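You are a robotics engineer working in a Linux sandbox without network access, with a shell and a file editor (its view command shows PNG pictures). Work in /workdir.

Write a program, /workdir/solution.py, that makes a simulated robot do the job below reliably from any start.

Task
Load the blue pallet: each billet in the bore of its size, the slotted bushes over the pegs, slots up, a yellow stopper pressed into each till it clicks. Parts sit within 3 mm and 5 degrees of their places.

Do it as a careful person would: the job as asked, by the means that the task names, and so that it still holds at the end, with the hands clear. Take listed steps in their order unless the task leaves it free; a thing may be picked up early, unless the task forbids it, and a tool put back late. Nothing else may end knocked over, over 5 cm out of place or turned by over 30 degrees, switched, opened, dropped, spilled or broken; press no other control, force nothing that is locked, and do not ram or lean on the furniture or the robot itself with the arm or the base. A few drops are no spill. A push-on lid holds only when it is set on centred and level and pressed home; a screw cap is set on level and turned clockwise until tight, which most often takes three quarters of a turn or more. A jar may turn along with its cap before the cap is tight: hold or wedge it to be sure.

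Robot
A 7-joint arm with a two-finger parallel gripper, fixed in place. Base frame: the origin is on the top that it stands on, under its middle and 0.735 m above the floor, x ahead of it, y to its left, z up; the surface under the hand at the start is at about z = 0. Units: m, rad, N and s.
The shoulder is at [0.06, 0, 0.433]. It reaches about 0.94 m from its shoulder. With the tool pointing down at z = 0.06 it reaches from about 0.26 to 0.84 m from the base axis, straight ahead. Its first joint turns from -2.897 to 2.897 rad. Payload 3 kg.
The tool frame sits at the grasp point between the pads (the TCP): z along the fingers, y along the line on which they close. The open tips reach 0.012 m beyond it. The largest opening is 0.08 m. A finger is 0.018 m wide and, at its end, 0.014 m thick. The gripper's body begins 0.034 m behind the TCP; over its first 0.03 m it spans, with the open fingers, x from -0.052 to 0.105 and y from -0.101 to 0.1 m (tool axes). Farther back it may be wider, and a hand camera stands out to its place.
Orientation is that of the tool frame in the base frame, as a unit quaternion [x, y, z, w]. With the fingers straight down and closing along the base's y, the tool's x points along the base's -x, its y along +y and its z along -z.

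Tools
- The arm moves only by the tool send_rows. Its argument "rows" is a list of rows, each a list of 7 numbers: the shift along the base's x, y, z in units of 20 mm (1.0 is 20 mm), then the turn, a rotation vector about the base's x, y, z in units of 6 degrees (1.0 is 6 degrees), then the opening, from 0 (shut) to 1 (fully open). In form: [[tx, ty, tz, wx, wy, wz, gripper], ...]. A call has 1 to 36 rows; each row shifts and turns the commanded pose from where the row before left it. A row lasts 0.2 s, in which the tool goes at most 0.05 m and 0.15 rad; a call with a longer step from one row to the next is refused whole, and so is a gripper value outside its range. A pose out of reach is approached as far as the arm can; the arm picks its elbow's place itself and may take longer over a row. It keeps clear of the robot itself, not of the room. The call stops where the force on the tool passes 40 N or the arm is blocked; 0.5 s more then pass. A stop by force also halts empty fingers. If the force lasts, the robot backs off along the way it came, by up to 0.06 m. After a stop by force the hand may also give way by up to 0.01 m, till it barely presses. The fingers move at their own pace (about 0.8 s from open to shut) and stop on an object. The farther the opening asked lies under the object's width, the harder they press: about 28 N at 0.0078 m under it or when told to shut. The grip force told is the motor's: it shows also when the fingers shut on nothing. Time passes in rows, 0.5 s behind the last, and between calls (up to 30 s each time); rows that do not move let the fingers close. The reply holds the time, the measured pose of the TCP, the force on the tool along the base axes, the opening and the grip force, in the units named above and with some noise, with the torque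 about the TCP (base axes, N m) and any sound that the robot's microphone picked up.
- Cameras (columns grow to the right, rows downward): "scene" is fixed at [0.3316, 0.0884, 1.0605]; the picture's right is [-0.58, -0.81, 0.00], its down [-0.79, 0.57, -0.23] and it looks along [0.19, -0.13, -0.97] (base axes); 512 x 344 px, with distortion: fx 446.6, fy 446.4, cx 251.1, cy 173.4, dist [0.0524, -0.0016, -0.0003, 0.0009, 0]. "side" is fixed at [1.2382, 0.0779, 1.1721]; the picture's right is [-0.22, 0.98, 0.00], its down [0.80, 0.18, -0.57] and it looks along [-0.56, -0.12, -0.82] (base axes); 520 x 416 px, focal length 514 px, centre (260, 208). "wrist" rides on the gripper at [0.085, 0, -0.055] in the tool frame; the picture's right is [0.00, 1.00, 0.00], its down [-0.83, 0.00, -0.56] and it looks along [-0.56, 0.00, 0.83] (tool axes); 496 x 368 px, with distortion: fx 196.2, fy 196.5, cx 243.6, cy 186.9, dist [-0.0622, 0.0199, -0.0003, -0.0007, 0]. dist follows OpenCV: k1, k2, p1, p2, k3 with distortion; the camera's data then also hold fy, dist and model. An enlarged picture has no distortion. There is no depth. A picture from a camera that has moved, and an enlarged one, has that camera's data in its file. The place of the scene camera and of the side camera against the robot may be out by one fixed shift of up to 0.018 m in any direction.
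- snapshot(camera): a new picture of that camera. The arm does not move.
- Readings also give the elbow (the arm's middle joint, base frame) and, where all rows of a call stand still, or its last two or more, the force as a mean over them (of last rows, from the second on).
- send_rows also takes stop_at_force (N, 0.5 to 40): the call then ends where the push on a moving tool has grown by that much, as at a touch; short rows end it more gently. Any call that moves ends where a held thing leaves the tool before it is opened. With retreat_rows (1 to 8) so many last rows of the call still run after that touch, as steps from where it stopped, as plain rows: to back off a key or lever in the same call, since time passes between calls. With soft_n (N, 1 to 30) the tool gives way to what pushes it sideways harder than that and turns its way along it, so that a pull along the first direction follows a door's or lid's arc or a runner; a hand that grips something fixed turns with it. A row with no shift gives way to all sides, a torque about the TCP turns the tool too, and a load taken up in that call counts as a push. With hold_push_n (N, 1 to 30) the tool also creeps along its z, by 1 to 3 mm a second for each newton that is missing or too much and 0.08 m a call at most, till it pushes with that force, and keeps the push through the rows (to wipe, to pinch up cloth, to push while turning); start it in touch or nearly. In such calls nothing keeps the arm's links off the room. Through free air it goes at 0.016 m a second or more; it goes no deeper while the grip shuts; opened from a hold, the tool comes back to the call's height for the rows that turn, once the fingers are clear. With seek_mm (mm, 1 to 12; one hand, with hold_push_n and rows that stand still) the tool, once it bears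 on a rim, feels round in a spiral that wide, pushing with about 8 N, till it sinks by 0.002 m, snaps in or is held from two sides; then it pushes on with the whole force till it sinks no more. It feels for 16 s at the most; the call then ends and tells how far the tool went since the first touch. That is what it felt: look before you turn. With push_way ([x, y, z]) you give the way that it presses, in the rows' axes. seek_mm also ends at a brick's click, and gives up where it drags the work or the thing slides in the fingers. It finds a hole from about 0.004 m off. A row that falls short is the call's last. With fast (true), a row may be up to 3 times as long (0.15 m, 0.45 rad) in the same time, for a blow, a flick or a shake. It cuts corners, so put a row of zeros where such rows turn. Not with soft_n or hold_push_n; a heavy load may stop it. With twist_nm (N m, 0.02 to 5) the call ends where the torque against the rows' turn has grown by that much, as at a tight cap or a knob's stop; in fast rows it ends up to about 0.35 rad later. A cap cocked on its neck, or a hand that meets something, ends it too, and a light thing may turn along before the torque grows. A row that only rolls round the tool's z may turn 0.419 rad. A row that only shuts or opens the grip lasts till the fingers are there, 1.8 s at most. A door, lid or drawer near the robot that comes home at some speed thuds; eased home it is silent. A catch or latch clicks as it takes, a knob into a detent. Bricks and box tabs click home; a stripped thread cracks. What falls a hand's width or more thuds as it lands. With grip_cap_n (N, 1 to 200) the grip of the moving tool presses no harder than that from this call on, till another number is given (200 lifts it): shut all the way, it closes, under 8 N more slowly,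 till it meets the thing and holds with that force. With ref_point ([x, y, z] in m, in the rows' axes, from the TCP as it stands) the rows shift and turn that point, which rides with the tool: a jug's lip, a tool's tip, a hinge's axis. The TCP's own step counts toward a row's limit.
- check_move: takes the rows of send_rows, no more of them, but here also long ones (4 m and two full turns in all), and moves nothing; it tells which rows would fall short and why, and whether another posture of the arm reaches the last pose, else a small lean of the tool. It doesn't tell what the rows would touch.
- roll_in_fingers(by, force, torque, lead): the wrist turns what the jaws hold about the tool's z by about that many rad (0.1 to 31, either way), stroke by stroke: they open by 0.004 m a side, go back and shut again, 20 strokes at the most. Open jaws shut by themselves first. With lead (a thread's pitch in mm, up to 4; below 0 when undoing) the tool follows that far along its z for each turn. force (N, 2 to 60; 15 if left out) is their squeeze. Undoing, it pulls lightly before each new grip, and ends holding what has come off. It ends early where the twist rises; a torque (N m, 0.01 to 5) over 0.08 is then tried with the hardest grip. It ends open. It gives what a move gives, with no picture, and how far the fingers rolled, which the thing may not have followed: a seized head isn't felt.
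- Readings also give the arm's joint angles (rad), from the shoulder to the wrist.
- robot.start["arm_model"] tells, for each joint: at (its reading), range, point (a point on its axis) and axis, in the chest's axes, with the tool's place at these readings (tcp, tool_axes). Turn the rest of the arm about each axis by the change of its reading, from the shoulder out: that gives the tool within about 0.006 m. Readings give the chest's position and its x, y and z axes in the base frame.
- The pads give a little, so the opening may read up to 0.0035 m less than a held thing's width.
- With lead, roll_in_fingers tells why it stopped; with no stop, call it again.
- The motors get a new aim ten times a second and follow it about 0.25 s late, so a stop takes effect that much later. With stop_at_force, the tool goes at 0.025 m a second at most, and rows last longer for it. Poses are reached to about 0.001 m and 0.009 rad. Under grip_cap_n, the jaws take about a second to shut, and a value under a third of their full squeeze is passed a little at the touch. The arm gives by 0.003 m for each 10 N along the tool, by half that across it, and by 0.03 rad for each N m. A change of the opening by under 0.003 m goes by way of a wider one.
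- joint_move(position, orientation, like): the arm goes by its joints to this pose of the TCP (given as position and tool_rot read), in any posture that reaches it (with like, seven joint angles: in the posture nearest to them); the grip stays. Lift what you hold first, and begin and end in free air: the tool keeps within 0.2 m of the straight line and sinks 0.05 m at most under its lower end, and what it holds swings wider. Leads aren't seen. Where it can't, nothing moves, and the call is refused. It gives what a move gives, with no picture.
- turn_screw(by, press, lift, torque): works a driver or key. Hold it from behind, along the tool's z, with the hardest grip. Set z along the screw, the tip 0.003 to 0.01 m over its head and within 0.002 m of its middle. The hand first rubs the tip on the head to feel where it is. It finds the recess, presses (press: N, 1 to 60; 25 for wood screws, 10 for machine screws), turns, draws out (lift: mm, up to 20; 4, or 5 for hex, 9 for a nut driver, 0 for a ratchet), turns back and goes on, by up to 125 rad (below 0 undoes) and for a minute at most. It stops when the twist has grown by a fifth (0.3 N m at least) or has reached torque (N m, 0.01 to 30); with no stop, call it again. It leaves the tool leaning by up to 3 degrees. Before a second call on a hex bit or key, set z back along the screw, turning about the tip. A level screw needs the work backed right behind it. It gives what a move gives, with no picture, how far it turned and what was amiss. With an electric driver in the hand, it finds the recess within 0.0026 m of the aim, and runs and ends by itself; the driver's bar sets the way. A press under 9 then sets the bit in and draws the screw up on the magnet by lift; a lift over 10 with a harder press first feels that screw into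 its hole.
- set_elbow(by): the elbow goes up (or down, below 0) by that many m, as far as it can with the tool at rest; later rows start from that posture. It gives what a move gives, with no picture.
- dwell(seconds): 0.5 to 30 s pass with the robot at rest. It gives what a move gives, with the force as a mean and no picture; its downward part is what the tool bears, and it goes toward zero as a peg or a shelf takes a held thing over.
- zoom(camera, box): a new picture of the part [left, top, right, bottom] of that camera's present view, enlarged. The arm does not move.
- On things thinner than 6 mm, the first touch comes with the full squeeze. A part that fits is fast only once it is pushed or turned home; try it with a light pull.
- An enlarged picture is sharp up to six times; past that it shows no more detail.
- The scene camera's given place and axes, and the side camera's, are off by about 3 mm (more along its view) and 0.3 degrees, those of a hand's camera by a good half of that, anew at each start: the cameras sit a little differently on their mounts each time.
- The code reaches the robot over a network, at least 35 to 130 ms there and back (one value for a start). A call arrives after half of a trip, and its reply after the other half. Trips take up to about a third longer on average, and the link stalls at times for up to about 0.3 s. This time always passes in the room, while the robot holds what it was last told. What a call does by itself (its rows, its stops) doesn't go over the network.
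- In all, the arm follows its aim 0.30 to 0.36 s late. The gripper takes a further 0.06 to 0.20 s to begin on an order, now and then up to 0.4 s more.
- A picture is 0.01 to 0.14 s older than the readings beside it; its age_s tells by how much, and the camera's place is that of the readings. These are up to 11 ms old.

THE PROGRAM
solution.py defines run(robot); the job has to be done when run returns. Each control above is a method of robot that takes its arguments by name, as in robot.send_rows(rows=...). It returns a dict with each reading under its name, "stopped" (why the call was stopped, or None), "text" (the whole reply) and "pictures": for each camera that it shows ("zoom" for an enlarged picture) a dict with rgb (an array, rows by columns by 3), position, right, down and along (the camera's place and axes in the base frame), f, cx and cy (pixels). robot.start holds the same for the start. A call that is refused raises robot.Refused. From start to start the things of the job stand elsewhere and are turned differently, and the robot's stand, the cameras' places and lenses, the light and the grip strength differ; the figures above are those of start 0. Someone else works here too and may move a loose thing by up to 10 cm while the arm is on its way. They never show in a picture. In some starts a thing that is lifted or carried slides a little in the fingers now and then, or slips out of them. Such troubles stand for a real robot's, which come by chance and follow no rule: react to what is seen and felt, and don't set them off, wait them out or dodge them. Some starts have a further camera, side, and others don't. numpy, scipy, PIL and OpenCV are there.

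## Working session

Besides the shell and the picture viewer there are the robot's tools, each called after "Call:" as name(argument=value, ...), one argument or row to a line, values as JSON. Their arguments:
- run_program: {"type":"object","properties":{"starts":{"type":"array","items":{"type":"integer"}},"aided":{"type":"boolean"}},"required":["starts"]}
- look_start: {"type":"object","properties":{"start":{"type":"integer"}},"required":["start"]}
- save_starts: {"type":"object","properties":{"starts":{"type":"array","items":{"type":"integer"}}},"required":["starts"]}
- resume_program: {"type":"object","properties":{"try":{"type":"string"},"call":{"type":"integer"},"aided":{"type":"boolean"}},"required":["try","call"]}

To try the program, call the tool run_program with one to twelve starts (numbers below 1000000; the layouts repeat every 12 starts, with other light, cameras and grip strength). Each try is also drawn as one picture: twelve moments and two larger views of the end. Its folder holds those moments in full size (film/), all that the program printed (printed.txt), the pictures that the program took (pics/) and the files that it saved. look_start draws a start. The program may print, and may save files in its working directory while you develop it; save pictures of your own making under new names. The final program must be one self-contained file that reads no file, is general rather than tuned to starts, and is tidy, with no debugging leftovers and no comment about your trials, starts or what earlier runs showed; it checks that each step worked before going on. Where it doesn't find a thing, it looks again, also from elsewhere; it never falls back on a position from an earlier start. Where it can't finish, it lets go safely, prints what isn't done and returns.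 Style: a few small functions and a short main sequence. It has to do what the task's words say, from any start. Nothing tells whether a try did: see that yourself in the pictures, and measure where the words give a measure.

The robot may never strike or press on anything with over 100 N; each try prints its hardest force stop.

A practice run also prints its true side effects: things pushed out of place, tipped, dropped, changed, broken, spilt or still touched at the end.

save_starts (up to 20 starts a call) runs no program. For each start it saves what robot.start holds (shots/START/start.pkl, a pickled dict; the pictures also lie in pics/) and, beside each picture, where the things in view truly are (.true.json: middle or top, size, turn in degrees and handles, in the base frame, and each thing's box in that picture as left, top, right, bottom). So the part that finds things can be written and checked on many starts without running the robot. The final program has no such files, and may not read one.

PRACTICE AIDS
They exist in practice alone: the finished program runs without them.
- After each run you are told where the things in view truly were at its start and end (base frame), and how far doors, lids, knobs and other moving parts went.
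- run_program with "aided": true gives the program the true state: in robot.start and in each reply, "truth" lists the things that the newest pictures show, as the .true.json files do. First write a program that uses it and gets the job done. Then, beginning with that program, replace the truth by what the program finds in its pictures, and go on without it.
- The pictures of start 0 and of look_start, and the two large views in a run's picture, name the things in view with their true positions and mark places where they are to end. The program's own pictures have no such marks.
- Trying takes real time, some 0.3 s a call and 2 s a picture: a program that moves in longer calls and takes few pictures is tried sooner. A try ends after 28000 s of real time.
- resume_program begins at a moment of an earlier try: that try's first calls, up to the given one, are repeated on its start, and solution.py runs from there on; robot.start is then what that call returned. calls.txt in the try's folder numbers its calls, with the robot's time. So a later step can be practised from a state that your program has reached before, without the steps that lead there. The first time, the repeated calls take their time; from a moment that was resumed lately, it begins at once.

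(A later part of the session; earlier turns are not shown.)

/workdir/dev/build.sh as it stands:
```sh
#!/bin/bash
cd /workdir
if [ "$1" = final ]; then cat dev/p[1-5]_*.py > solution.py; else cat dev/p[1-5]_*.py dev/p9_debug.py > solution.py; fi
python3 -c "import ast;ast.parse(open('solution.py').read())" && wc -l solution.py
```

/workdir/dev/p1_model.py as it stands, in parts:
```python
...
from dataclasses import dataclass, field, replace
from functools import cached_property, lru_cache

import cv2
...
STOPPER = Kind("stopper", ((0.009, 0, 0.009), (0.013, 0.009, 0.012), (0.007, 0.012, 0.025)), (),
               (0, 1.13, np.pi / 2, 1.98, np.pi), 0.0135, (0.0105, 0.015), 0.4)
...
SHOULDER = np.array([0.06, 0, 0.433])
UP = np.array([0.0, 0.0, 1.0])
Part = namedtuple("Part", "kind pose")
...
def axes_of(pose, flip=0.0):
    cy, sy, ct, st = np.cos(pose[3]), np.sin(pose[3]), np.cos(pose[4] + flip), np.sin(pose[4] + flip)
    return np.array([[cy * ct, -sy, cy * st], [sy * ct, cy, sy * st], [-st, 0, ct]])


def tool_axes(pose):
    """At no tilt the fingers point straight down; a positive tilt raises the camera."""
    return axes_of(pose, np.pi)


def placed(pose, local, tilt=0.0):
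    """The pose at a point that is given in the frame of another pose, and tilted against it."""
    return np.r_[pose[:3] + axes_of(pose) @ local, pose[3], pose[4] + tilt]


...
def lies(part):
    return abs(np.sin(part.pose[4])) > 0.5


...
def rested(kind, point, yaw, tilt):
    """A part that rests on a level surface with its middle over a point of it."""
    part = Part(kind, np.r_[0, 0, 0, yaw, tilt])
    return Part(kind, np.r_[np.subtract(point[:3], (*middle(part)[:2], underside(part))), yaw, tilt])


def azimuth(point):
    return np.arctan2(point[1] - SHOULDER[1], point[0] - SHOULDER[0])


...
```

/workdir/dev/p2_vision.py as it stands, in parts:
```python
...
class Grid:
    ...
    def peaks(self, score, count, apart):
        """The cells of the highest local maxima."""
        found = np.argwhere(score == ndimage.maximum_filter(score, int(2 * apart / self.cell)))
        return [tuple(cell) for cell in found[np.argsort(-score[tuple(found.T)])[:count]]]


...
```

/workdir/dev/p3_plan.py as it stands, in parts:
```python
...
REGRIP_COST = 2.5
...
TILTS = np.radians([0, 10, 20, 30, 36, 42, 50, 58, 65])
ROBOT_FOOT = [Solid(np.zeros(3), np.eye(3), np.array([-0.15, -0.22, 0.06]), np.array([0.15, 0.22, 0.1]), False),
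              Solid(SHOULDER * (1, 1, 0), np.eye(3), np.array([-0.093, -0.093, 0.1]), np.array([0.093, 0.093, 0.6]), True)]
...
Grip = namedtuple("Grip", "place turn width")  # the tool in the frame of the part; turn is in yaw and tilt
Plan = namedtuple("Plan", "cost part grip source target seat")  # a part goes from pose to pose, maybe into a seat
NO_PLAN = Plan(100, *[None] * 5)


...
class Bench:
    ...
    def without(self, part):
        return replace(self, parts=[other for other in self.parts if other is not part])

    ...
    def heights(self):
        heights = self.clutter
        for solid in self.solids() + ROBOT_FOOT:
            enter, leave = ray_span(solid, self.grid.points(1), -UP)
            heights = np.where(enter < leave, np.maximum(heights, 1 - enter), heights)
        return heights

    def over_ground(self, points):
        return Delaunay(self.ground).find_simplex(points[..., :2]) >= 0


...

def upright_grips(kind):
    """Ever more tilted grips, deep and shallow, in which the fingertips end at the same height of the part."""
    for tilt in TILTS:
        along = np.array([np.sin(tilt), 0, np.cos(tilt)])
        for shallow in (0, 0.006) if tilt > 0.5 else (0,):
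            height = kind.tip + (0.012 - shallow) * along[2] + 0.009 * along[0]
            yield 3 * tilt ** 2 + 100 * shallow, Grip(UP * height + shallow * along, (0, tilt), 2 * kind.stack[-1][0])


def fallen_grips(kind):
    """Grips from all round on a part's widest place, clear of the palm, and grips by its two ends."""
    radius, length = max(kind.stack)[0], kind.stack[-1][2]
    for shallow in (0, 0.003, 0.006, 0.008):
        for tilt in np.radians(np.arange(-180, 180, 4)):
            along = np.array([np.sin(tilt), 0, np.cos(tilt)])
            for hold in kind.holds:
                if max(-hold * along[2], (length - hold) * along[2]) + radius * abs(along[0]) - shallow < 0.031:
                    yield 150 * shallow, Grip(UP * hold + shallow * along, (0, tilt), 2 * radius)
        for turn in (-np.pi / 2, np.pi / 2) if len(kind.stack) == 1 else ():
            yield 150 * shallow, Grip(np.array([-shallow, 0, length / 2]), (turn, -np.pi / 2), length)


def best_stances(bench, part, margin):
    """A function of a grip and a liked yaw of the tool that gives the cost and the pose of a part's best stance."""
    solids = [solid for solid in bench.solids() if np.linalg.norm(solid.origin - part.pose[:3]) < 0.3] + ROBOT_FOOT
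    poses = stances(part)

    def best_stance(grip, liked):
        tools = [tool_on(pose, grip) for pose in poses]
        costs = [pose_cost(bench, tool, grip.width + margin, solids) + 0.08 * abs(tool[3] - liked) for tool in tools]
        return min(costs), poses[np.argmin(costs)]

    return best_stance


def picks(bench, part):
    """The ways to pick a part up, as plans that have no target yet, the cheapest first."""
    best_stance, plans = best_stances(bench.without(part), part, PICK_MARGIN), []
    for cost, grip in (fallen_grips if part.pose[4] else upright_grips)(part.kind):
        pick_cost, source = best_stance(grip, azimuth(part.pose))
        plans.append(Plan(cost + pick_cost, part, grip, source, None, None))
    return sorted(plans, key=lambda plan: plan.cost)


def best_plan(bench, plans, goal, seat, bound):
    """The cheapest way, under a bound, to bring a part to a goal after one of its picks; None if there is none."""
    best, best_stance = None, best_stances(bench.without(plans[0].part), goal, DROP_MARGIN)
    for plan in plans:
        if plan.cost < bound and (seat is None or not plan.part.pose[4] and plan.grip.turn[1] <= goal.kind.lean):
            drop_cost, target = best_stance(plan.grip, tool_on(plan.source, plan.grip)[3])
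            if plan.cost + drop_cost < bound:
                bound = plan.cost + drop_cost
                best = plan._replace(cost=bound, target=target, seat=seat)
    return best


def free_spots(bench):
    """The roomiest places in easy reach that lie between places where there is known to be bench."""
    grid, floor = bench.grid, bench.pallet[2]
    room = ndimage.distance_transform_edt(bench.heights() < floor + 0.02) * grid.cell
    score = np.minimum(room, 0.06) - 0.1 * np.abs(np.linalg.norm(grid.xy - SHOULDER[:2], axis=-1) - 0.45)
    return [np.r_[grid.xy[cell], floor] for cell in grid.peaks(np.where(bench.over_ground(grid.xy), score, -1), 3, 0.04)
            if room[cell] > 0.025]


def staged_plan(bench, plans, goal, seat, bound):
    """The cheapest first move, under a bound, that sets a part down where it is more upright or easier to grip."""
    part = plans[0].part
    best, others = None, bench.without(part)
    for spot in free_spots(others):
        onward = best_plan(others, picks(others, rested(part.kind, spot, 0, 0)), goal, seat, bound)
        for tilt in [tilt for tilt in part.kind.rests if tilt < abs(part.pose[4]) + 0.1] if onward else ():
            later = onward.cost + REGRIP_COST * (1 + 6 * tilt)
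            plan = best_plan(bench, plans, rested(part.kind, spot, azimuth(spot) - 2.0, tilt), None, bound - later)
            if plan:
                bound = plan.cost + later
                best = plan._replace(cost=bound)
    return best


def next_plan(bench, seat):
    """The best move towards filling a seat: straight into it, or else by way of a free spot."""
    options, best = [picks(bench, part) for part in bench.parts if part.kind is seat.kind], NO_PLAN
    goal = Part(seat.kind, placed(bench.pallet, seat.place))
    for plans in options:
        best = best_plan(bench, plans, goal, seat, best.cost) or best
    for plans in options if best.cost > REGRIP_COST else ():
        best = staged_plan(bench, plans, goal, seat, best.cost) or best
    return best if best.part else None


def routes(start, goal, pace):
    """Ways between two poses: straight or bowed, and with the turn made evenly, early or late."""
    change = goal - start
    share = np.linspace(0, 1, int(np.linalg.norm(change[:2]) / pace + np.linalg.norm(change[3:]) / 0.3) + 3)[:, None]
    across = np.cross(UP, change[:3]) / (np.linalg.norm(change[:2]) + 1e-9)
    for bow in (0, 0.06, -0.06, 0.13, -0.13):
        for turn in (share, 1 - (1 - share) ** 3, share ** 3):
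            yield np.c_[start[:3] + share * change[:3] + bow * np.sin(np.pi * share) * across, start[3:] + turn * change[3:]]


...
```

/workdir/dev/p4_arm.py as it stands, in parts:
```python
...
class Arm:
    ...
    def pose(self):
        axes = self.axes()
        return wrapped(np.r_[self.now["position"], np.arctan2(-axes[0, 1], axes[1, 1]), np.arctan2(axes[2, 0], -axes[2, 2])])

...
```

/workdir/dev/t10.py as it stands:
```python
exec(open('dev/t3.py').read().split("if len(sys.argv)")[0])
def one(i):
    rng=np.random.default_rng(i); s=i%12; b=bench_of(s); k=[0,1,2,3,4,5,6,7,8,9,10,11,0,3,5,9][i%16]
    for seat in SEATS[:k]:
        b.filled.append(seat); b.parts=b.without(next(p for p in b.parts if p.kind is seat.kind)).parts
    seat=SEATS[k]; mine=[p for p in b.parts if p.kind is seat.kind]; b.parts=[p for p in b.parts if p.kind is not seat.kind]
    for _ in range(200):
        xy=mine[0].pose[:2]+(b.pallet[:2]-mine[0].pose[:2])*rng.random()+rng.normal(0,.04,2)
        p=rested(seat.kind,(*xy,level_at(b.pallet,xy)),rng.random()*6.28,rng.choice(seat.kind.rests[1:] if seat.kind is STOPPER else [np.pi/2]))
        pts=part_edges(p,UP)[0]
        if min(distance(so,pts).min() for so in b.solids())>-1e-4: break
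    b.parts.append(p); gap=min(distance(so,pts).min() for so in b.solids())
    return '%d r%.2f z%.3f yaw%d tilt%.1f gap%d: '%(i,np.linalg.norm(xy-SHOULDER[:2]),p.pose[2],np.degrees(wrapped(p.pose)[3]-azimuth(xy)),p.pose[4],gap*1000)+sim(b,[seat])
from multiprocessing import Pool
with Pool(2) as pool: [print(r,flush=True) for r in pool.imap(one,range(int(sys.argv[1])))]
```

```bash
cd /workdir; python3 - <<'E'
p='/workdir/dev/p3_plan.py'; s=open(p).read()
a=s.index('def upright_grips'); b=s.index('def best_stances')
s=s[:a]+'''def upright_grips(kind):
    """Ever more tilted grips, deep and shallow, in which the fingertips end at the same height of the part."""
    for tilt in TILTS:
        along = np.array([np.sin(tilt), 0, np.cos(tilt)])
        for shallow in (0, 0.006) if tilt > 0.5 else (0,):
            height = kind.tip + (0.012 - shallow) * along[2] + 0.009 * along[0]
            yield 3 * tilt ** 2 + 100 * shallow, Grip(UP * height + shallow * along, (0, tilt), 2 * kind.stack[-1][0])


def righting_grips(kind):
    """Grips across a part's widest place from all round, in which the wrist can stand it up; clear of the palm."""
    radius, length = max(kind.stack)[0], kind.stack[-1][2]
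    for shallow, hold, tilt in product(SHALLOWS, kind.holds, np.radians(np.arange(-180, 180, 4))):
        along = np.array([np.sin(tilt), 0, np.cos(tilt)])
        if max(-hold * along[2], (length - hold) * along[2]) + radius * abs(along[0]) - shallow < 0.031:
            yield 150 * shallow, Grip(UP * hold + shallow * along, (0, tilt), 2 * radius)


def shifting_grips(part):
    """Grips that only serve to move a lying part: by its ends or, as a stopper is so stubby, from any side."""
    length, rest = part.kind.stack[-1][2], part.pose[4]
    yaws = np.radians(np.arange(15, 360, 15) if part.kind is STOPPER else (90, 270))
    for shallow, yaw, tilt in product(SHALLOWS, yaws, (0, 0.35, 0.7)):
        along = tool_axes((0, 0, 0, yaw, tilt))[:, 2] @ axes_of((0, 0, 0, 0, rest))
        yield 150 * shallow + 1, Grip(UP * length / 2 - shallow * along, (yaw, tilt - rest), length)


def grips(part):
    if not part.pose[4]:
        return upright_grips(part.kind)
    return [*righting_grips(part.kind), *(shifting_grips(part) if lies(part) else ())]


def serves(plan, goal, seat):
    """Whether a pick suits a goal: a seat takes only an upright part, and a shifting grip can't tilt one."""
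    if seat:
        return not plan.part.pose[4] and plan.grip.turn[1] <= goal.kind.lean
    return not plan.grip.turn[0] or abs(goal.pose[4]) == abs(plan.part.pose[4])


'''+s[b:]
s=s.replace("in (fallen_grips if part.pose[4] else upright_grips)(part.kind):","in grips(part):")
s=s.replace("(seat is None or not plan.part.pose[4] and plan.grip.turn[1] <= goal.kind.lean):","serves(plan, goal, seat):")
s=s.replace("ROBOT_FOOT = [","SHALLOWS = (0, 0.003, 0.006, 0.008)  # how far the TCP may stay short of a fallen part's axis\nROBOT_FOOT = [")
a=s.index('def free_spots'); b=s.index('def routes')
s=s[:a]+'''def free_spots(bench):
    """The roomiest places in easy reach that lie well inside the area where there is known to be bench."""
    grid, floor = bench.grid, bench.pallet[2]
    room, inside = (ndimage.distance_transform_edt(free) * grid.cell
                    for free in (bench.heights() < floor + 0.02, bench.over_ground(grid.xy)))
    radius = np.linalg.norm(grid.xy - SHOULDER[:2], axis=-1)
    score = (np.minimum(room, 0.11) + np.minimum(inside, 0.03) - 0.2 * np.abs(radius - 0.45) + 1) * (inside > 0)
    return [np.r_[grid.xy[cell], floor] for cell in grid.peaks(score, 4, 0.03) if room[cell] > 0.025 and inside[cell]]


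def plan_for(bench, part, seat, spots, bound, staged=False):
    """The first move, at the cost of all, of the cheapest way to seat a part, with changes of grip at free spots."""
    plans, others = picks(bench, part), bench.without(part)
    best = best_plan(bench, plans, Part(part.kind, placed(bench.pallet, seat.place)), seat, bound)
    for tilt in [tilt for tilt in part.kind.rests if tilt < abs(part.pose[4]) + (-0.1 if staged else 0.1)]:
        for spot, turn in product(spots, (-2.2, -3.1, -1.3, 0.5, -0.4, 1.4) if tilt else (0,)):
            limit, rest = (best.cost if best else bound) - REGRIP_COST, rested(part.kind, spot, azimuth(spot) + turn, tilt)
            plan = best_plan(bench, plans, rest, None, limit)
            onward = plan and plan_for(others, rest, seat, [spot], limit - plan.cost, staged=True)
            if onward:
                best = plan._replace(cost=plan.cost + onward.cost + REGRIP_COST)
            if best and tilt:
                return best
    return best


def next_plan(bench, seat):
    """The best move towards filling a seat, with any of the parts that belong there; None if there is none."""
    best = None
    for part in sorted([part for part in bench.parts if part.kind is seat.kind], key=lambda part: abs(part.pose[4])):
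        best = plan_for(bench, part, seat, free_spots(bench.without(part)), best.cost if best else 60) or best
    return best


'''+s[b:]
s=s.replace("NO_PLAN = Plan(100, *[None] * 5)\n","")
open(p,'w').write(s)
p='/workdir/dev/p1_model.py'; s=open(p).read()
s=s.replace("from functools import cached_property, lru_cache","from functools import cached_property, lru_cache\nfrom itertools import product")
open(p,'w').write(s)
E
export OMP_NUM_THREADS=1; time timeout 500 python3 dev/t10.py 32
```

```text
0 r0.54 z0.038 yaw6 tilt1.6 gap0: 20:7.1/68S0.0(4s) 20:0.5/0
1 r0.47 z0.041 yaw-108 tilt1.6 gap0: 25:6.2/68S0.0(5s) 25:0.5/0
2 r0.66 z0.015 yaw42 tilt1.6 gap0: 30:9.4/-88S1.6(4s) 30:5.1/-40S0.0(4s) 30:0.5/0
3 r0.60 z0.018 yaw38 tilt1.6 gap0: 35:4.2/64S0.0(5s) 35:0.5/0
4 r0.45 z0.043 yaw175 tilt1.6 gap0: sl:10.0/-90Se1.6(2s) sl:5.0/68S0.0(3s) sl:0.0/0
5 r0.16 z0.015 yaw5 tilt1.6 gap0: sl:4.6/-40S0.0(2s) sl:0.0/0
6 r0.48 z0.015 yaw152 tilt1.6 gap0: sl:11.5/-90Se1.6(2s) sl:6.6/72S0.0(3s) sl:0.0/0
7 r0.23 z0.015 yaw-53 tilt1.6 gap0: sl:4.8/-40S0.0(2s) sl:0.1/0
8 r0.39 z0.017 yaw-116 tilt2.0 gap0: st:12.6/100S-1.1(2s) st:5.4/48S0.0(2s) st:0.8/0
9 r0.49 z0.017 yaw-67 tilt2.0 gap0: st:13.6/-76S1.1(2s) st:6.2/52S0.0(4s) st:0.8/0
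10 r0.24 z0.017 yaw141 tilt2.0 gap0: st:NONE
11 r0.36 z0.041 yaw6 tilt1.6 gap0: st:14.9/-90Se1.6(3s) st:9.6/88S-1.1(3s) st:5.4/48S0.0(3s) st:0.8/0
12 r0.66 z0.010 yaw65 tilt1.6 gap0: 20:7.1/64S0.0(3s) 20:0.5/0
13 r0.66 z0.018 yaw194 tilt1.6 gap0: 35:6.3/68S0.0(5s) 35:0.5/0
14 r0.43 z0.015 yaw-32 tilt1.6 gap0: sl:6.1/72S0.0(3s) sl:0.1/0
15 r0.81 z0.017 yaw116 tilt2.0 gap0: st:18.2/-93Se2.0(2s) st:10.8/92S-1.1(2s) st:5.4/48S0.0(2s) st:0.8/0
16 r0.50 z0.038 yaw-75 tilt1.6 gap0: 20:5.4/60S0.0(3s) 20:0.5/0
17 r0.49 z0.041 yaw137 tilt1.6 gap0: 25:NONE
18 r0.63 z0.015 yaw-83 tilt1.6 gap0: 30:4.8/64S0.0(5s) 30:0.5/0
19 r0.61 z0.018 yaw160 tilt1.6 gap0: 35:4.5/64S0.0(5s) 35:0.5/0
20 r0.66 z0.015 yaw133 tilt1.6 gap0: sl:4.3/68S0.0(4s) sl:0.0/0
21 r0.42 z0.043 yaw-113 tilt1.6 gap0: sl:NONE
22 r0.30 z0.015 yaw-88 tilt1.6 gap0: sl:4.5/64S0.0(2s) sl:0.0/0
23 r0.31 z0.015 yaw151 tilt1.6 gap0: sl:10.3/96S-1.6(2s) sl:6.4/72S0.0(2s) sl:0.1/0
24 r0.69 z0.013 yaw192 tilt1.6 gap0: st:9.7/72S-1.1(2s) st:5.4/48S0.0(2s) st:0.8/0
25 r0.73 z0.008 yaw193 tilt1.1 gap0: st:5.4/48S0.0(2s) st:0.8/0
26 r0.28 z0.025 yaw-97 tilt3.1 gap0: st:16.8/164S-2.0(5s) st:10.2/112S-1.1(2s) st:5.3/48S0.0(3s) st:0.8/0
27 r0.51 z0.053 yaw58 tilt3.1 gap0: st:24.3/-140S2.0(5s) st:13.4/96S-1.1(3s) st:5.4/48S0.0(3s) st:0.8/0
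28 r0.50 z0.038 yaw13 tilt1.6 gap0: 20:13.3/88S-1.6(8s) 20:7.7/64S0.0(2s) 20:0.5/0
29 r0.70 z0.018 yaw105 tilt1.6 gap0: 35:4.4/64S0.0(5s) 35:0.5/0
30 r0.36 z0.015 yaw-33 tilt1.6 gap0: sl:12.1/-70Se1.6(2s) sl:6.6/72S0.0(2s) sl:0.0/0
31 r0.56 z0.017 yaw7 tilt2.0 gap0: st:11.6/88S-1.1(2s) st:5.4/44S0.0(3s) st:0.8/0
real	1m27.667s
user	2m47.305s
sys	0m1.815s
```

```bash
cd /workdir; dev/build.sh
```

```text
1230 solution.py
```

Call:
run_program(
  starts=[2,3,5,6,8,10],
  aided=true,
)

```text
start 2: the program ran to its end; ended at 1465 s after 538 calls; force stops 0; side effects: none; picture: runs/017_start2/film.png
truly, at the start (base frame, m): thirty five millimetre billet middle [0.908, 0.039, 0.025], turned -1.0 degrees; thirty millimetre billet middle [0.803, -0.108, 0.025], turned -6.0 degrees; twenty five millimetre billet middle [0.728, -0.026, 0.025], turned 103.0 degrees; twenty millimetre billet middle [0.709, -0.081, 0.025], turned -167.0 degrees; slotted bush middle [0.464, -0.16, 0.025], turned 78.0 degrees; slotted bush middle [0.322, -0.287, 0.025], turned 53.0 degrees; slotted bush middle [0.298, -0.043, 0.025], turned 157.0 degrees; slotted bush middle [0.533, 0.076, 0.025], turned 81.0 degrees; bush stopper middle [0.713, 0.059, 0.013], turned -95.0 degrees; bush stopper middle [0.525, -0.144, 0.013], turned 40.0 degrees; bush stopper middle [0.376, -0.125, 0.013], turned -118.0 degrees; bush stopper middle [0.564, -0.237, 0.013], turned -13.0 degrees; parts pallet middle [0.54, -0.025, 0.026], turned -180.0 degrees
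truly, at the end (base frame, m): thirty five millimetre billet middle [0.633, 0.005, 0.033], turned -48.0 degrees; thirty millimetre billet middle [0.571, 0.005, 0.033], turned 93.0 degrees; twenty five millimetre billet middle [0.509, 0.005, 0.033], turned 105.0 degrees; twenty millimetre billet middle [0.447, 0.005, 0.033], turned -174.0 degrees; slotted bush middle [0.447, -0.058, 0.053], turned 76.0 degrees; slotted bush middle [0.633, -0.057, 0.053], turned -84.0 degrees; slotted bush middle [0.509, -0.058, 0.053], turned 145.0 degrees; slotted bush middle [0.571, -0.057, 0.053], turned 80.0 degrees; bush stopper middle [0.447, -0.058, 0.082], turned -94.0 degrees; bush stopper middle [0.571, -0.057, 0.082], turned 35.0 degrees; bush stopper middle [0.387, -0.043, 0.013], turned -108.0 degrees; bush stopper middle [0.509, -0.058, 0.082], turned -1.0 degrees; parts pallet middle [0.54, -0.025, 0.026], turned -180.0 degrees; bore plug middle [0.435, -0.265, 0.018], turned 90.0 degrees; bore plug middle [0.399, -0.255, 0.018], turned 92.0 degrees; pulse button middle [0.492, -0.355, 0.075], slid to -0.0 (shut 0.0, open 0.004)
truly, parts that move: pulse button slides from 0 (shut) to 4 (open) mm: -0 at the start, -0 to -0 on the way, -0 at the end; vice jaw slides from 0 (shut) to 36 (open) mm: 0 at the start, 0 to 0 on the way, 0 at the end; comparator head slides from 0 (shut) to 42 (open) mm: 0.3 at the start, 0.3 to 0.3 on the way, 0.3 at the end; demagnetiser power switch turns from 0 (shut) to 60 (open) degrees: 0 at the start, 0 to 0 on the way, 0 at the end
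Looking again: the part has slipped out of the fingers
Looking again: the slotted bush is no longer where it was
Looking again: the part has slipped out of the fingers
Not loaded: stopper

start 3: the program ran to its end; ended at 1357 s after 485 calls; force stops 0; side effects: none; picture: runs/017_start3/film.png
truly, at the start (base frame, m): thirty five millimetre billet middle [0.665, 0.271, 0.025], turned -38.0 degrees; thirty millimetre billet middle [0.57, 0.332, 0.025], turned -131.0 degrees; twenty five millimetre billet middle [0.613, 0.393, 0.025], turned -21.0 degrees; twenty millimetre billet middle [0.545, 0.215, 0.025], turned -40.0 degrees; slotted bush middle [0.392, 0.114, 0.025], turned 29.0 degrees; slotted bush middle [0.243, 0.187, 0.025], turned 74.0 degrees; slotted bush middle [0.267, 0.241, 0.025], turned -152.0 degrees; slotted bush middle [0.435, 0.161, 0.025], turned 112.0 degrees; bush stopper middle [0.519, 0.294, 0.013], turned 135.0 degrees; bush stopper middle [0.613, 0.607, 0.013], turned 49.0 degrees; bush stopper middle [0.162, 0.217, 0.013], turned -70.0 degrees; bush stopper middle [0.469, 0.221, 0.013], turned -121.0 degrees; parts pallet middle [0.4, 0.364, 0.026], turned -135.0 degrees
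truly, at the end (base frame, m): thirty five millimetre billet middle [0.444, 0.451, 0.033], turned -27.0 degrees; thirty millimetre billet middle [0.401, 0.407, 0.033], turned -145.0 degrees; twenty five millimetre billet middle [0.357, 0.363, 0.033], turned 69.0 degrees; twenty millimetre billet middle [0.313, 0.32, 0.033], turned -41.0 degrees; slotted bush middle [0.357, 0.275, 0.053], turned 23.0 degrees; slotted bush middle [0.445, 0.362, 0.053], turned 118.0 degrees; slotted bush middle [0.401, 0.319, 0.053], turned -158.0 degrees; slotted bush middle [0.488, 0.406, 0.053], turned 118.0 degrees; bush stopper middle [0.357, 0.275, 0.082], turned 130.0 degrees; bush stopper middle [0.445, 0.362, 0.082], turned 91.0 degrees; bush stopper middle [0.488, 0.406, 0.082], turned -152.0 degrees; bush stopper middle [0.401, 0.319, 0.082], turned -121.0 degrees; parts pallet middle [0.4, 0.364, 0.026], turned -135.0 degrees; bore plug middle [0.495, 0.12, 0.018], turned 135.0 degrees; bore plug middle [0.456, 0.11, 0.018], turned 135.0 degrees; pulse button middle [0.599, 0.097, 0.075], slid to -0.0 (shut 0.0, open 0.004)
truly, parts that move: pulse button slides from 0 (shut) to 4 (open) mm: -0 at the start, -0 to -0 on the way, -0 at the end; vice jaw slides from 0 (shut) to 36 (open) mm: 0 at the start, 0 to 0 on the way, 0 at the end; comparator head slides from 0 (shut) to 42 (open) mm: 0.3 at the start, 0.3 to 0.3 on the way, 0.3 at the end; demagnetiser power switch turns from 0 (shut) to 60 (open) degrees: 0 at the start, 0 to 0 on the way, 0 at the end; vice crank turns from 0 (shut) to 3240 (open) degrees: 0 at the start, 0 to 0 on the way, 0 at the end
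Not loaded: 20 mm billet, 25 mm billet, 30 mm billet, slotted bush

start 5: the program ran to its end; ended at 1262 s after 481 calls; force stops 0; side effects: none; picture: runs/017_start5/film.png
truly, at the start (base frame, m): thirty five millimetre billet middle [0.759, -0.123, 0.025], turned -150.0 degrees; thirty millimetre billet middle [0.648, -0.131, 0.025], turned 3.0 degrees; twenty five millimetre billet middle [0.754, 0.02, 0.025], turned -45.0 degrees; twenty millimetre billet middle [0.712, -0.029, 0.025], turned 36.0 degrees; slotted bush middle [0.454, -0.214, 0.025], turned -85.0 degrees; slotted bush middle [0.194, 0.055, 0.025], turned 169.0 degrees; slotted bush middle [0.267, 0.039, 0.025], turned -96.0 degrees; slotted bush middle [0.331, -0.165, 0.025], turned 136.0 degrees; bush stopper middle [0.409, -0.151, 0.013], turned -112.0 degrees; bush stopper middle [0.767, -0.027, 0.013], turned 0.0 degrees; bush stopper middle [0.252, -0.269, 0.013], turned -77.0 degrees; bush stopper middle [0.301, -0.097, 0.013], turned 72.0 degrees; parts pallet middle [0.49, -0.025, 0.026], turned -180.0 degrees
truly, at the end (base frame, m): thirty five millimetre billet middle [0.582, 0.005, 0.033], turned -108.0 degrees; thirty millimetre billet middle [0.519, 0.005, 0.033], turned -179.0 degrees; twenty five millimetre billet middle [0.458, 0.005, 0.033], turned -46.0 degrees; twenty millimetre billet middle [0.396, 0.005, 0.033], turned 38.0 degrees; slotted bush middle [0.52, -0.058, 0.053], turned -77.0 degrees; slotted bush middle [0.582, -0.058, 0.053], turned -99.0 degrees; slotted bush middle [0.396, -0.058, 0.053], turned -101.0 degrees; slotted bush middle [0.458, -0.058, 0.053], turned 128.0 degrees; bush stopper middle [0.458, -0.058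, 0.082], turned -112.0 degrees; bush stopper middle [0.396, -0.058, 0.082], turned 12.0 degrees; bush stopper middle [0.582, -0.058, 0.082], turned -67.0 degrees; bush stopper middle [0.52, -0.058, 0.082], turned 74.0 degrees; parts pallet middle [0.489, -0.025, 0.026], turned -180.0 degrees; bore plug middle [0.385, -0.265, 0.018], turned 90.0 degrees; bore plug middle [0.35, -0.245, 0.018], turned 90.0 degrees; pulse button middle [0.442, -0.355, 0.075], slid to -0.0 (shut 0.0, open 0.004)
truly, parts that move: pulse button slides from 0 (shut) to 4 (open) mm: -0 at the start, -0 to -0 on the way, -0 at the end; vice jaw slides from 0 (shut) to 36 (open) mm: 0 at the start, 0 to 0 on the way, 0 at the end; demagnetiser power switch turns from 0 (shut) to 60 (open) degrees: 0 at the start, 0 to 0 on the way, 0 at the end; vice crank turns from 0 (shut) to 3240 (open) degrees: 0 at the start, 0 to 0 on the way, 0 at the end; comparator power button slides from 0 (shut) to 4 (open) mm: -0 at the start, -0 to -0 on the way, -0 at the end; comparator head slides from 0 (shut) to 42 (open) mm: 0.3 at the start, 0.3 to 0.3 on the way, 0.3 at the end
Looking again: the stopper is no longer where it was
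Not loaded: 20 mm billet, 25 mm billet, 30 mm billet, slotted bush

start 6: the program ran to its end; ended at 1613 s after 667 calls; force stops 0; side effects: none; picture: runs/017_start6/film.png
truly, at the start (base frame, m): thirty five millimetre billet middle [0.679, -0.015, 0.025], turned 13.0 degrees; thirty millimetre billet middle [0.684, -0.205, 0.025], turned -81.0 degrees; twenty five millimetre billet middle [0.551, 0.134, 0.025], turned 33.0 degrees; twenty millimetre billet middle [0.472, -0.176, 0.025], turned -91.0 degrees; slotted bush middle [0.215, 0.108, 0.025], turned 113.0 degrees; slotted bush middle [0.468, 0.129, 0.025], turned 122.0 degrees; slotted bush middle [0.447, -0.127, 0.025], turned 73.0 degrees; slotted bush middle [0.186, 0.051, 0.025], turned -166.0 degrees; bush stopper middle [0.534, -0.124, 0.013], turned -178.0 degrees; bush stopper middle [0.629, 0.049, 0.013], turned -161.0 degrees; bush stopper middle [0.537, -0.077, 0.013], turned -50.0 degrees; bush stopper middle [0.214, -0.093, 0.013], turned -107.0 degrees; pulse button middle [0.392, -0.305, 0.075], slid to -0.0 (shut 0.0, open 0.004); bore plug middle [0.335, -0.215, 0.018], turned 90.0 degrees; parts pallet middle [0.44, 0.025, 0.026], turned -180.0 degrees; demagnetiser power switch middle [0.392, -0.38, 0.081], turned to 0.0 degrees (shut 0.0, open 60.0)
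truly, at the end (base frame, m): thirty five millimetre billet middle [0.533, 0.055, 0.033], turned -8.0 degrees; thirty millimetre billet middle [0.471, 0.055, 0.033], turned 155.0 degrees; twenty five millimetre billet middle [0.409, 0.055, 0.033], turned 117.0 degrees; twenty millimetre billet middle [0.347, 0.055, 0.033], turned -86.0 degrees; slotted bush middle [0.409, -0.007, 0.053], turned 138.0 degrees; slotted bush middle [0.532, -0.008, 0.053], turned -91.0 degrees; slotted bush middle [0.347, -0.008, 0.053], turned 77.0 degrees; slotted bush middle [0.471, -0.008, 0.053], turned -115.0 degrees; bush stopper middle [0.347, -0.008, 0.082], turned -165.0 degrees; bush stopper middle [0.409, -0.007, 0.082], turned -170.0 degrees; bush stopper middle [0.471, -0.008, 0.082], turned -11.0 degrees; bush stopper middle [0.532, -0.008, 0.082], turned -107.0 degrees; parts pallet middle [0.44, 0.025, 0.026], turned -180.0 degrees; bore plug middle [0.335, -0.215, 0.018], turned 90.0 degrees; bore plug middle [0.3, -0.195, 0.018], turned 90.0 degrees; pulse button middle [0.392, -0.305, 0.075], slid to -0.0 (shut 0.0, open 0.004)
truly, parts that move: pulse button slides from 0 (shut) to 4 (open) mm: -0 at the start, -0 to -0 on the way, -0 at the end; demagnetiser power switch turns from 0 (shut) to 60 (open) degrees: 0 at the start, 0 to 0 on the way, 0 at the end; vice jaw slides from 0 (shut) to 36 (open) mm: 0 at the start, 0 to 0 on the way, 0 at the end; vice crank turns from 0 (shut) to 3240 (open) degrees: 0 at the start, 0 to 0 on the way, 0 at the end; comparator head slides from 0 (shut) to 42 (open) mm: 0.3 at the start, 0.3 to 0.3 on the way, 0.3 at the end
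Looking again: the part has slipped out of the fingers
Looking again: the slotted bush is no longer where it was
Looking again: the part has slipped out of the fingers
Looking again: the fingers missed the stopper
Not loaded: 30 mm billet, slotted bush

start 8: the program ran to its end; ended at 1662 s after 661 calls; force stops 2, the hardest at 40 N; side effects: none; picture: runs/017_start8/film.png
truly, at the start (base frame, m): thirty five millimetre billet middle [0.68, 0.386, 0.025], turned 9.0 degrees; thirty millimetre billet middle [0.499, 0.509, 0.025], turned 9.0 degrees; twenty five millimetre billet middle [0.482, 0.219, 0.025], turned 33.0 degrees; twenty millimetre billet middle [0.412, 0.599, 0.025], turned 63.0 degrees; slotted bush middle [0.426, 0.529, 0.025], turned 85.0 degrees; slotted bush middle [0.162, 0.198, 0.025], turned -116.0 degrees; slotted bush middle [0.308, 0.149, 0.025], turned 101.0 degrees; slotted bush middle [0.167, 0.278, 0.025], turned -168.0 degrees; bush stopper middle [0.442, 0.279, 0.013], turned 22.0 degrees; bush stopper middle [0.508, 0.63, 0.013], turned -32.0 degrees; bush stopper middle [0.362, 0.244, 0.013], turned 143.0 degrees; bush stopper middle [0.249, 0.167, 0.013], turned -65.0 degrees; parts pallet middle [0.329, 0.364, 0.026], turned -135.0 degrees; bore plug middle [0.385, 0.11, 0.018], turned 135.0 degrees; bore plug middle [0.424, 0.12, 0.018], turned 135.0 degrees; pulse button middle [0.528, 0.097, 0.075], slid to -0.0 (shut 0.0, open 0.004)
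truly, at the end (base frame, m): thirty five millimetre billet middle [0.374, 0.451, 0.033], turned 31.0 degrees; thirty millimetre billet middle [0.33, 0.407, 0.033], turned 151.0 degrees; twenty five millimetre billet middle [0.286, 0.363, 0.033], turned 136.0 degrees; twenty millimetre billet middle [0.242, 0.32, 0.033], turned 64.0 degrees; slotted bush middle [0.286, 0.275, 0.053], turned 81.0 degrees; slotted bush middle [0.418, 0.407, 0.053], turned 4.0 degrees; slotted bush middle [0.33, 0.319, 0.053], turned 104.0 degrees; slotted bush middle [0.374, 0.363, 0.053], turned -158.0 degrees; bush stopper middle [0.286, 0.275, 0.082], turned 22.0 degrees; bush stopper middle [0.374, 0.363, 0.082], turned -52.0 degrees; bush stopper middle [0.33, 0.319, 0.082], turned 131.0 degrees; bush stopper middle [0.418, 0.407, 0.082], turned -11.0 degrees; parts pallet middle [0.329, 0.364, 0.026], turned -135.0 degrees; bore plug middle [0.424, 0.12, 0.018], turned 135.0 degrees; bore plug middle [0.385, 0.11, 0.018], turned 135.0 degrees; pulse button middle [0.528, 0.097, 0.075], slid to -0.0 (shut 0.0, open 0.004)
truly, parts that move: pulse button slides from 0 (shut) to 4 (open) mm: -0 at the start, -0 to -0 on the way, -0 at the end; vice jaw slides from 0 (shut) to 36 (open) mm: 0 at the start, 0 to 0 on the way, 0 at the end; comparator head slides from 0 (shut) to 42 (open) mm: 0.3 at the start, 0.3 to 0.3 on the way, 0.3 at the end; demagnetiser power switch turns from 0 (shut) to 60 (open) degrees: 0 at the start, 0 to 0 on the way, 0 at the end; vice crank turns from 0 (shut) to 3240 (open) degrees: 0 at the start, 0 to 0 on the way, 0 at the end
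Looking again: stopped in row 36: the force on the tool passed its limit at 40 N (the readings are from after the stop); the commanded pose is now the measured one
Looking again: stopped in row 32: the force on the tool passed its limit at 40 N (the readings are from after the stop); the commanded pose is now the measured one
Looking again: the stopper is no longer where it was
Not loaded: 20 mm billet, 25 mm billet, 30 mm billet

start 10: the program ran to its end; ended at 1818 s after 938 calls; force stops 0; side effects: none; picture: runs/017_start10/film.png
truly, at the start (base frame, m): thirty five millimetre billet middle [0.664, -0.107, 0.025], turned -152.0 degrees; thirty millimetre billet middle [0.689, -0.175, 0.025], turned -81.0 degrees; twenty five millimetre billet middle [0.429, -0.187, 0.025], turned 148.0 degrees; twenty millimetre billet middle [0.683, 0.014, 0.025], turned -167.0 degrees; slotted bush middle [0.224, -0.057, 0.025], turned 152.0 degrees; slotted bush middle [0.436, 0.079, 0.025], turned 129.0 degrees; slotted bush middle [0.295, -0.185, 0.025], turned 177.0 degrees; slotted bush middle [0.161, -0.062, 0.025], turned -59.0 degrees; bush stopper middle [0.553, -0.146, 0.013], turned -3.0 degrees; bush stopper middle [0.293, -0.133, 0.013], turned 80.0 degrees; bush stopper middle [0.229, 0.021, 0.013], turned 104.0 degrees; bush stopper middle [0.499, -0.163, 0.013], turned 55.0 degrees; parts pallet middle [0.44, -0.025, 0.026], turned 180.0 degrees
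truly, at the end (base frame, m): thirty five millimetre billet middle [0.533, 0.005, 0.033], turned -172.0 degrees; thirty millimetre billet middle [0.471, 0.005, 0.033], turned -122.0 degrees; twenty five millimetre billet middle [0.409, 0.005, 0.033], turned -169.0 degrees; twenty millimetre billet middle [0.347, 0.005, 0.033], turned -167.0 degrees; slotted bush middle [0.227, -0.022, 0.015], turned -171.0 degrees; slotted bush middle [0.347, -0.058, 0.053], turned 138.0 degrees; slotted bush middle [0.437, -0.23, 0.015], turned -72.0 degrees; slotted bush middle [0.409, -0.058, 0.053], turned -114.0 degrees; bush stopper middle [0.527, -0.159, 0.012], turned -100.0 degrees; bush stopper middle [0.347, -0.058, 0.082], turned 91.0 degrees; bush stopper middle [0.229, 0.021, 0.013], turned 104.0 degrees; bush stopper middle [0.409, -0.058, 0.082], turned 160.0 degrees; rusty blank middle [0.66, -0.5, 0.03], turned 90.0 degrees; vice jaw middle [0.872, -0.34, 0.049], slid to 0.0 (shut 0.0, open 0.036); pulse button middle [0.392, -0.355, 0.075], slid to -0.0 (shut 0.0, open 0.004); demagnetiser power switch middle [0.392, -0.43, 0.081], turned to 0.0 degrees (shut 0.0, open 60.0)
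truly, parts that move: pulse button slides from 0 (shut) to 4 (open) mm: -0 at the start, -0 to -0 on the way, -0 at the end; vice jaw slides from 0 (shut) to 36 (open) mm: 0 at the start, 0 to 0 on the way, 0 at the end; vice crank turns from 0 (shut) to 3240 (open) degrees: 0 at the start, 0 to 0 on the way, 0 at the end; demagnetiser power switch turns from 0 (shut) to 60 (open) degrees: 0 at the start, 0 to 0 on the way, 0 at the end; comparator head slides from 0 (shut) to 42 (open) mm: 0.3 at the start, 0.3 to 0.3 on the way, 0.3 at the end
Looking again: the part has slipped out of the fingers
Looking again: the part has slipped out of the fingers
Looking again: the part has slipped out of the fingers
Looking again: the part has slipped out of the fingers
Looking again: the slotted bush is no longer where it was
Looking again: the slotted bush is no longer where it was
Looking again: the 25 mm billet is no longer where it was
Looking again: the part has slipped out of the fingers
Looking again: the slotted bush is no longer where it was
Looking again: the slotted bush is no longer where it was
Not loaded: slotted bush, slotted bush, stopper, stopper
```

```bash
cd /workdir; for s in 3 5; do grep "is_home" runs/017_start$s/log.txt | head -24 | cut -c1-90; done; echo; grep -n -B4 -A4 "40 N" runs/017_start8/log.txt | cut -c1-250
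```

```text
is_home (np.True_, '20', 'views', 1, 'sup 0.91', 'off', [0.8, 0.4, -0.6]) (0.1s)
is_home (np.True_, '25', 'views', 1, 'sup 0.89', 'off', [1.8, 1.3, -2.6]) (0.1s)
is_home (np.True_, '30', 'views', 1, 'sup 0.90', 'off', [1.1, 0.7, -1.4]) (0.1s)
is_home (np.True_, '35', 'views', 1, 'sup 0.92', 'off', [1.5, 0.5, -1.6]) (0.1s)
is_home (np.True_, 'sl', 'views', 1, 'sup 0.77', 'off', [0.0, -0.1, -1.2]) (0.2s)
is_home (np.True_, 'sl', 'views', 1, 'sup 0.80', 'off', [0.4, 0.2, -1.1]) (0.1s)
is_home (np.True_, 'sl', 'views', 1, 'sup 0.81', 'off', [0.4, 0.1, -0.9]) (0.1s)
is_home (np.True_, 'sl', 'views', 1, 'sup 0.78', 'off', [0.6, 0.3, -1.0]) (0.2s)
is_home (np.True_, 'st', 'views', 1, 'sup 0.85', 'off', [-0.2, -0.2, 0.7]) (0.1s)
is_home (np.True_, 'st', 'views', 1, 'sup 0.87', 'off', [-0.2, -0.5, 1.0]) (0.1s)
is_home (np.True_, 'st', 'views', 1, 'sup 0.84', 'off', [0.1, -0.1, -0.1]) (0.1s)
is_home (np.True_, 'st', 'views', 1, 'sup 0.83', 'off', [-0.1, -0.0, 0.5]) (0.1s)
is_home (np.True_, '20', 'views', 4, 'sup 0.70', 'off', [0.0, 0.1, 2.4]) (0.5s)
is_home (np.False_, '25', 'views', 4, 'sup 0.82', 'off', [-0.3, 0.2, 3.5]) (0.5s)
is_home (np.False_, '30', 'views', 4, 'sup 0.88', 'off', [-0.3, 0.2, 3.3]) (0.6s)
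is_home (np.True_, '35', 'views', 4, 'sup 0.84', 'off', [-0.0, 0.5, 1.7]) (0.6s)
is_home (np.True_, 'sl', 'views', 4, 'sup 0.75', 'off', [-0.4, -0.3, 2.4]) (0.9s)
is_home (np.True_, 'sl', 'views', 4, 'sup 0.72', 'off', [0.1, -0.3, 0.3]) (0.9s)
is_home (np.True_, 'sl', 'views', 4, 'sup 0.78', 'off', [0.4, -0.1, 1.2]) (1.0s)
is_home (np.True_, 'sl', 'views', 4, 'sup 0.72', 'off', [0.6, 0.4, 1.5]) (0.9s)
is_home (np.True_, 'st', 'views', 4, 'sup 0.79', 'off', [-0.2, -0.4, 0.6]) (0.3s)
is_home (np.True_, 'st', 'views', 4, 'sup 0.81', 'off', [0.2, -0.4, 1.0]) (0.3s)
is_home (np.True_, 'st', 'views', 4, 'sup 0.81', 'off', [0.2, -0.2, 1.2]) (0.3s)
is_home (np.True_, 'st', 'views', 4, 'sup 0.78', 'off', [0.2, 0.1, 1.0]) (0.3s)
is_home (np.True_, '20', 'views', 1, 'sup 0.88', 'off', [0.6, -0.1, -0.7]) (0.1s)
is_home (np.True_, '25', 'views', 1, 'sup 0.88', 'off', [1.4, -0.2, -1.2]) (0.1s)
is_home (np.True_, '30', 'views', 1, 'sup 0.89', 'off', [1.5, 0.2, -1.5]) (0.1s)
is_home (np.True_, '35', 'views', 1, 'sup 0.90', 'off', [0.7, -0.5, -1.6]) (0.1s)
is_home (np.True_, 'sl', 'views', 1, 'sup 0.75', 'off', [0.1, 0.0, -1.5]) (0.2s)
is_home (np.True_, 'sl', 'views', 1, 'sup 0.74', 'off', [0.2, 0.1, -1.2]) (0.1s)
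is_home (np.True_, 'sl', 'views', 1, 'sup 0.78', 'off', [-0.3, 0.0, -0.8]) (0.2s)
is_home (np.True_, 'sl', 'views', 1, 'sup 0.77', 'off', [0.4, -0.2, -1.2]) (0.2s)
is_home (np.True_, 'st', 'views', 1, 'sup 0.85', 'off', [-0.4, 0.1, -0.2]) (0.1s)
is_home (np.True_, 'st', 'views', 1, 'sup 0.88', 'off', [-0.4, 0.2, 0.8]) (0.1s)
is_home (np.True_, 'st', 'views', 1, 'sup 0.87', 'off', [-0.2, 0.2, 0.8]) (0.1s)
is_home (np.True_, 'st', 'views', 1, 'sup 0.86', 'off', [-0.1, 0.0, 0.5]) (0.1s)
is_home (np.True_, '20', 'views', 4, 'sup 0.74', 'off', [0.0, -0.2, 2.5]) (0.5s)
is_home (np.True_, '25', 'views', 4, 'sup 0.83', 'off', [0.2, -0.3, 0.8]) (0.5s)
is_home (np.False_, '30', 'views', 4, 'sup 0.88', 'off', [0.1, 0.4, 3.7]) (0.6s)
is_home (np.False_, '35', 'views', 4, 'sup 0.84', 'off', [-0.1, 0.2, 2.6]) (0.6s)
is_home (np.True_, 'sl', 'views', 4, 'sup 0.73', 'off', [-0.3, -0.1, 2.3]) (0.9s)
is_home (np.True_, 'sl', 'views', 4, 'sup 0.69', 'off', [-0.3, -0.4, 0.7]) (0.9s)
is_home (np.True_, 'sl', 'views', 4, 'sup 0.79', 'off', [0.4, -0.5, 0.8]) (0.9s)
is_home (np.True_, 'sl', 'views', 4, 'sup 0.73', 'off', [0.4, 0.0, 2.1]) (0.9s)
is_home (np.True_, 'st', 'views', 4, 'sup 0.77', 'off', [-0.3, -0.0, -0.2]) (0.3s)
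is_home (np.True_, 'st', 'views', 4, 'sup 0.80', 'off', [-0.3, 0.1, 0.4]) (0.3s)
is_home (np.True_, 'st', 'views', 4, 'sup 0.83', 'off', [-0.1, 0.1, 0.3]) (0.3s)
is_home (np.True_, 'st', 'views', 4, 'sup 0.83', 'off', [-0.1, -0.1, -0.0]) (0.3s)

341-  #205 t575 send 6 {} [0.5154, 0.3747, 0.0737] w 0.0379 F [0.1, 0.0, 0.2] J [0.7, 0.9, 0.1, 1.6, -0.8, 1.1, -0.5]  
342-next_plan 
343-== slotted bush cost 45.41 [ 0.5308  0.3342  0.0491 -0.6916  3.1416] grip [-6.9  0.  21. ] [   0. -120.] [ 0.5505  0.3496  0.0141 -2.4826  1.5708] STAGE (6.1s)
344-best_route ('z', [160, 160, 160, 160, 160, 160, 160, 160, 160, 160, 160, 212, 215, 215, 58], 'strain 0.94') (0.3s)
345:  #206 t589 send 36 {} [0.5776, 0.2973, 0.092] w 0.046 F [-1.8, 0.3, 4.4] J [0.2, 1.1, 0.1, 1.4, 0.7, 1.5, 0.6]  STOP stopped in row 36: the force on the tool passed its limit at 40 N (the readings are from after the stop); the 
346:!! Looking again: stopped in row 36: the force on the tool passed its limit at 40 N (the readings are from after the stop); the commanded pose is now the measured one
347-  #207 t590 send 1 {} [0.5776, 0.2974, 0.0917] w 0.0549 F [0.4, -0.6, -0.2] J [0.2, 1.1, 0.1, 1.4, 0.7, 1.5, 0.6]  
348-  #208 t592 send 5 {} [0.6179, 0.2635, 0.122] w 0.0549 F [-0.2, 0.5, 0.3] J [0.2, 1.1, 0.1, 1.2, 0.7, 1.6, 0.6]  
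349-  #209 t594 send 3 {} [0.6177, 0.2637, 0.1601] w 0.0549 F [-0.3, -0.2, 0.4] J [0.2, 1.0, 0.1, 1.3, 0.7, 1.6, 0.6]  
350-  #210 t595 send 6 {} [0.6167, 0.263, 0.3385] w 0.0549 F [0.4, -0.9, -0.1] J [0.1, 0.7, 0.1, 1.4, 0.7, 1.8, 0.8]  
--
377-survey (['st[0.362, 0.243, -0.001, 0.0, 0.0]', 'st[0.249, 0.166, -0.001, 0.0, 0.0]', 'st[0.442, 0.278, -0.001, -0.0, 0.0]', 'st[0.508, 0.63, -0.001, -0.0, 0.0]', 'sl[0.53, 0.332, 0.049, 0.0, 3.142]'], 'MISSING', []) (4.9s)
378-next_plan 
379-== slotted bush cost 51.63 [ 0.5295  0.3324  0.0492 -0.693   3.1416] grip [-6.9  0.  21. ] [   0. -120.] [ 0.5505  0.3496  0.0142 -2.4826  1.5708] STAGE (6.6s)
380-best_route ('z', [160, 160, 160, 160, 175, 183, 190, 196, 200, 204, 209, 216, 216, 58], 'strain 0.78') (0.3s)
381:  #233 t636 send 32 {} [0.5761, 0.2968, 0.0916] w 0.0459 F [-0.5, 0.6, 2.6] J [0.1, 1.1, 0.2, 1.4, 0.6, 1.4, 0.6]  STOP stopped in row 32: the force on the tool passed its limit at 40 N (the readings are from after the stop); the 
382:!! Looking again: stopped in row 32: the force on the tool passed its limit at 40 N (the readings are from after the stop); the commanded pose is now the measured one
383-  #234 t638 send 1 {} [0.5762, 0.2968, 0.0917] w 0.055 F [-1.2, 1.0, 4.5] J [0.1, 1.1, 0.2, 1.4, 0.6, 1.4, 0.6]  
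384-  #235 t639 send 5 {} [0.6164, 0.2636, 0.122] w 0.055 F [-0.4, -0.2, -1.1] J [0.1, 1.1, 0.2, 1.3, 0.6, 1.5, 0.6]  
385-  #236 t641 send 3 {} [0.6163, 0.2639, 0.1604] w 0.055 F [0.5, -0.7, -0.7] J [0.1, 1.0, 0.2, 1.3, 0.6, 1.6, 0.7]  
386-  #237 t643 send 6 {} [0.6161, 0.2628, 0.3392] w 0.055 F [-0.3, 0.0, 0.4] J [0.0, 0.7, 0.2, 1.4, 0.7, 1.7, 0.8]  
```

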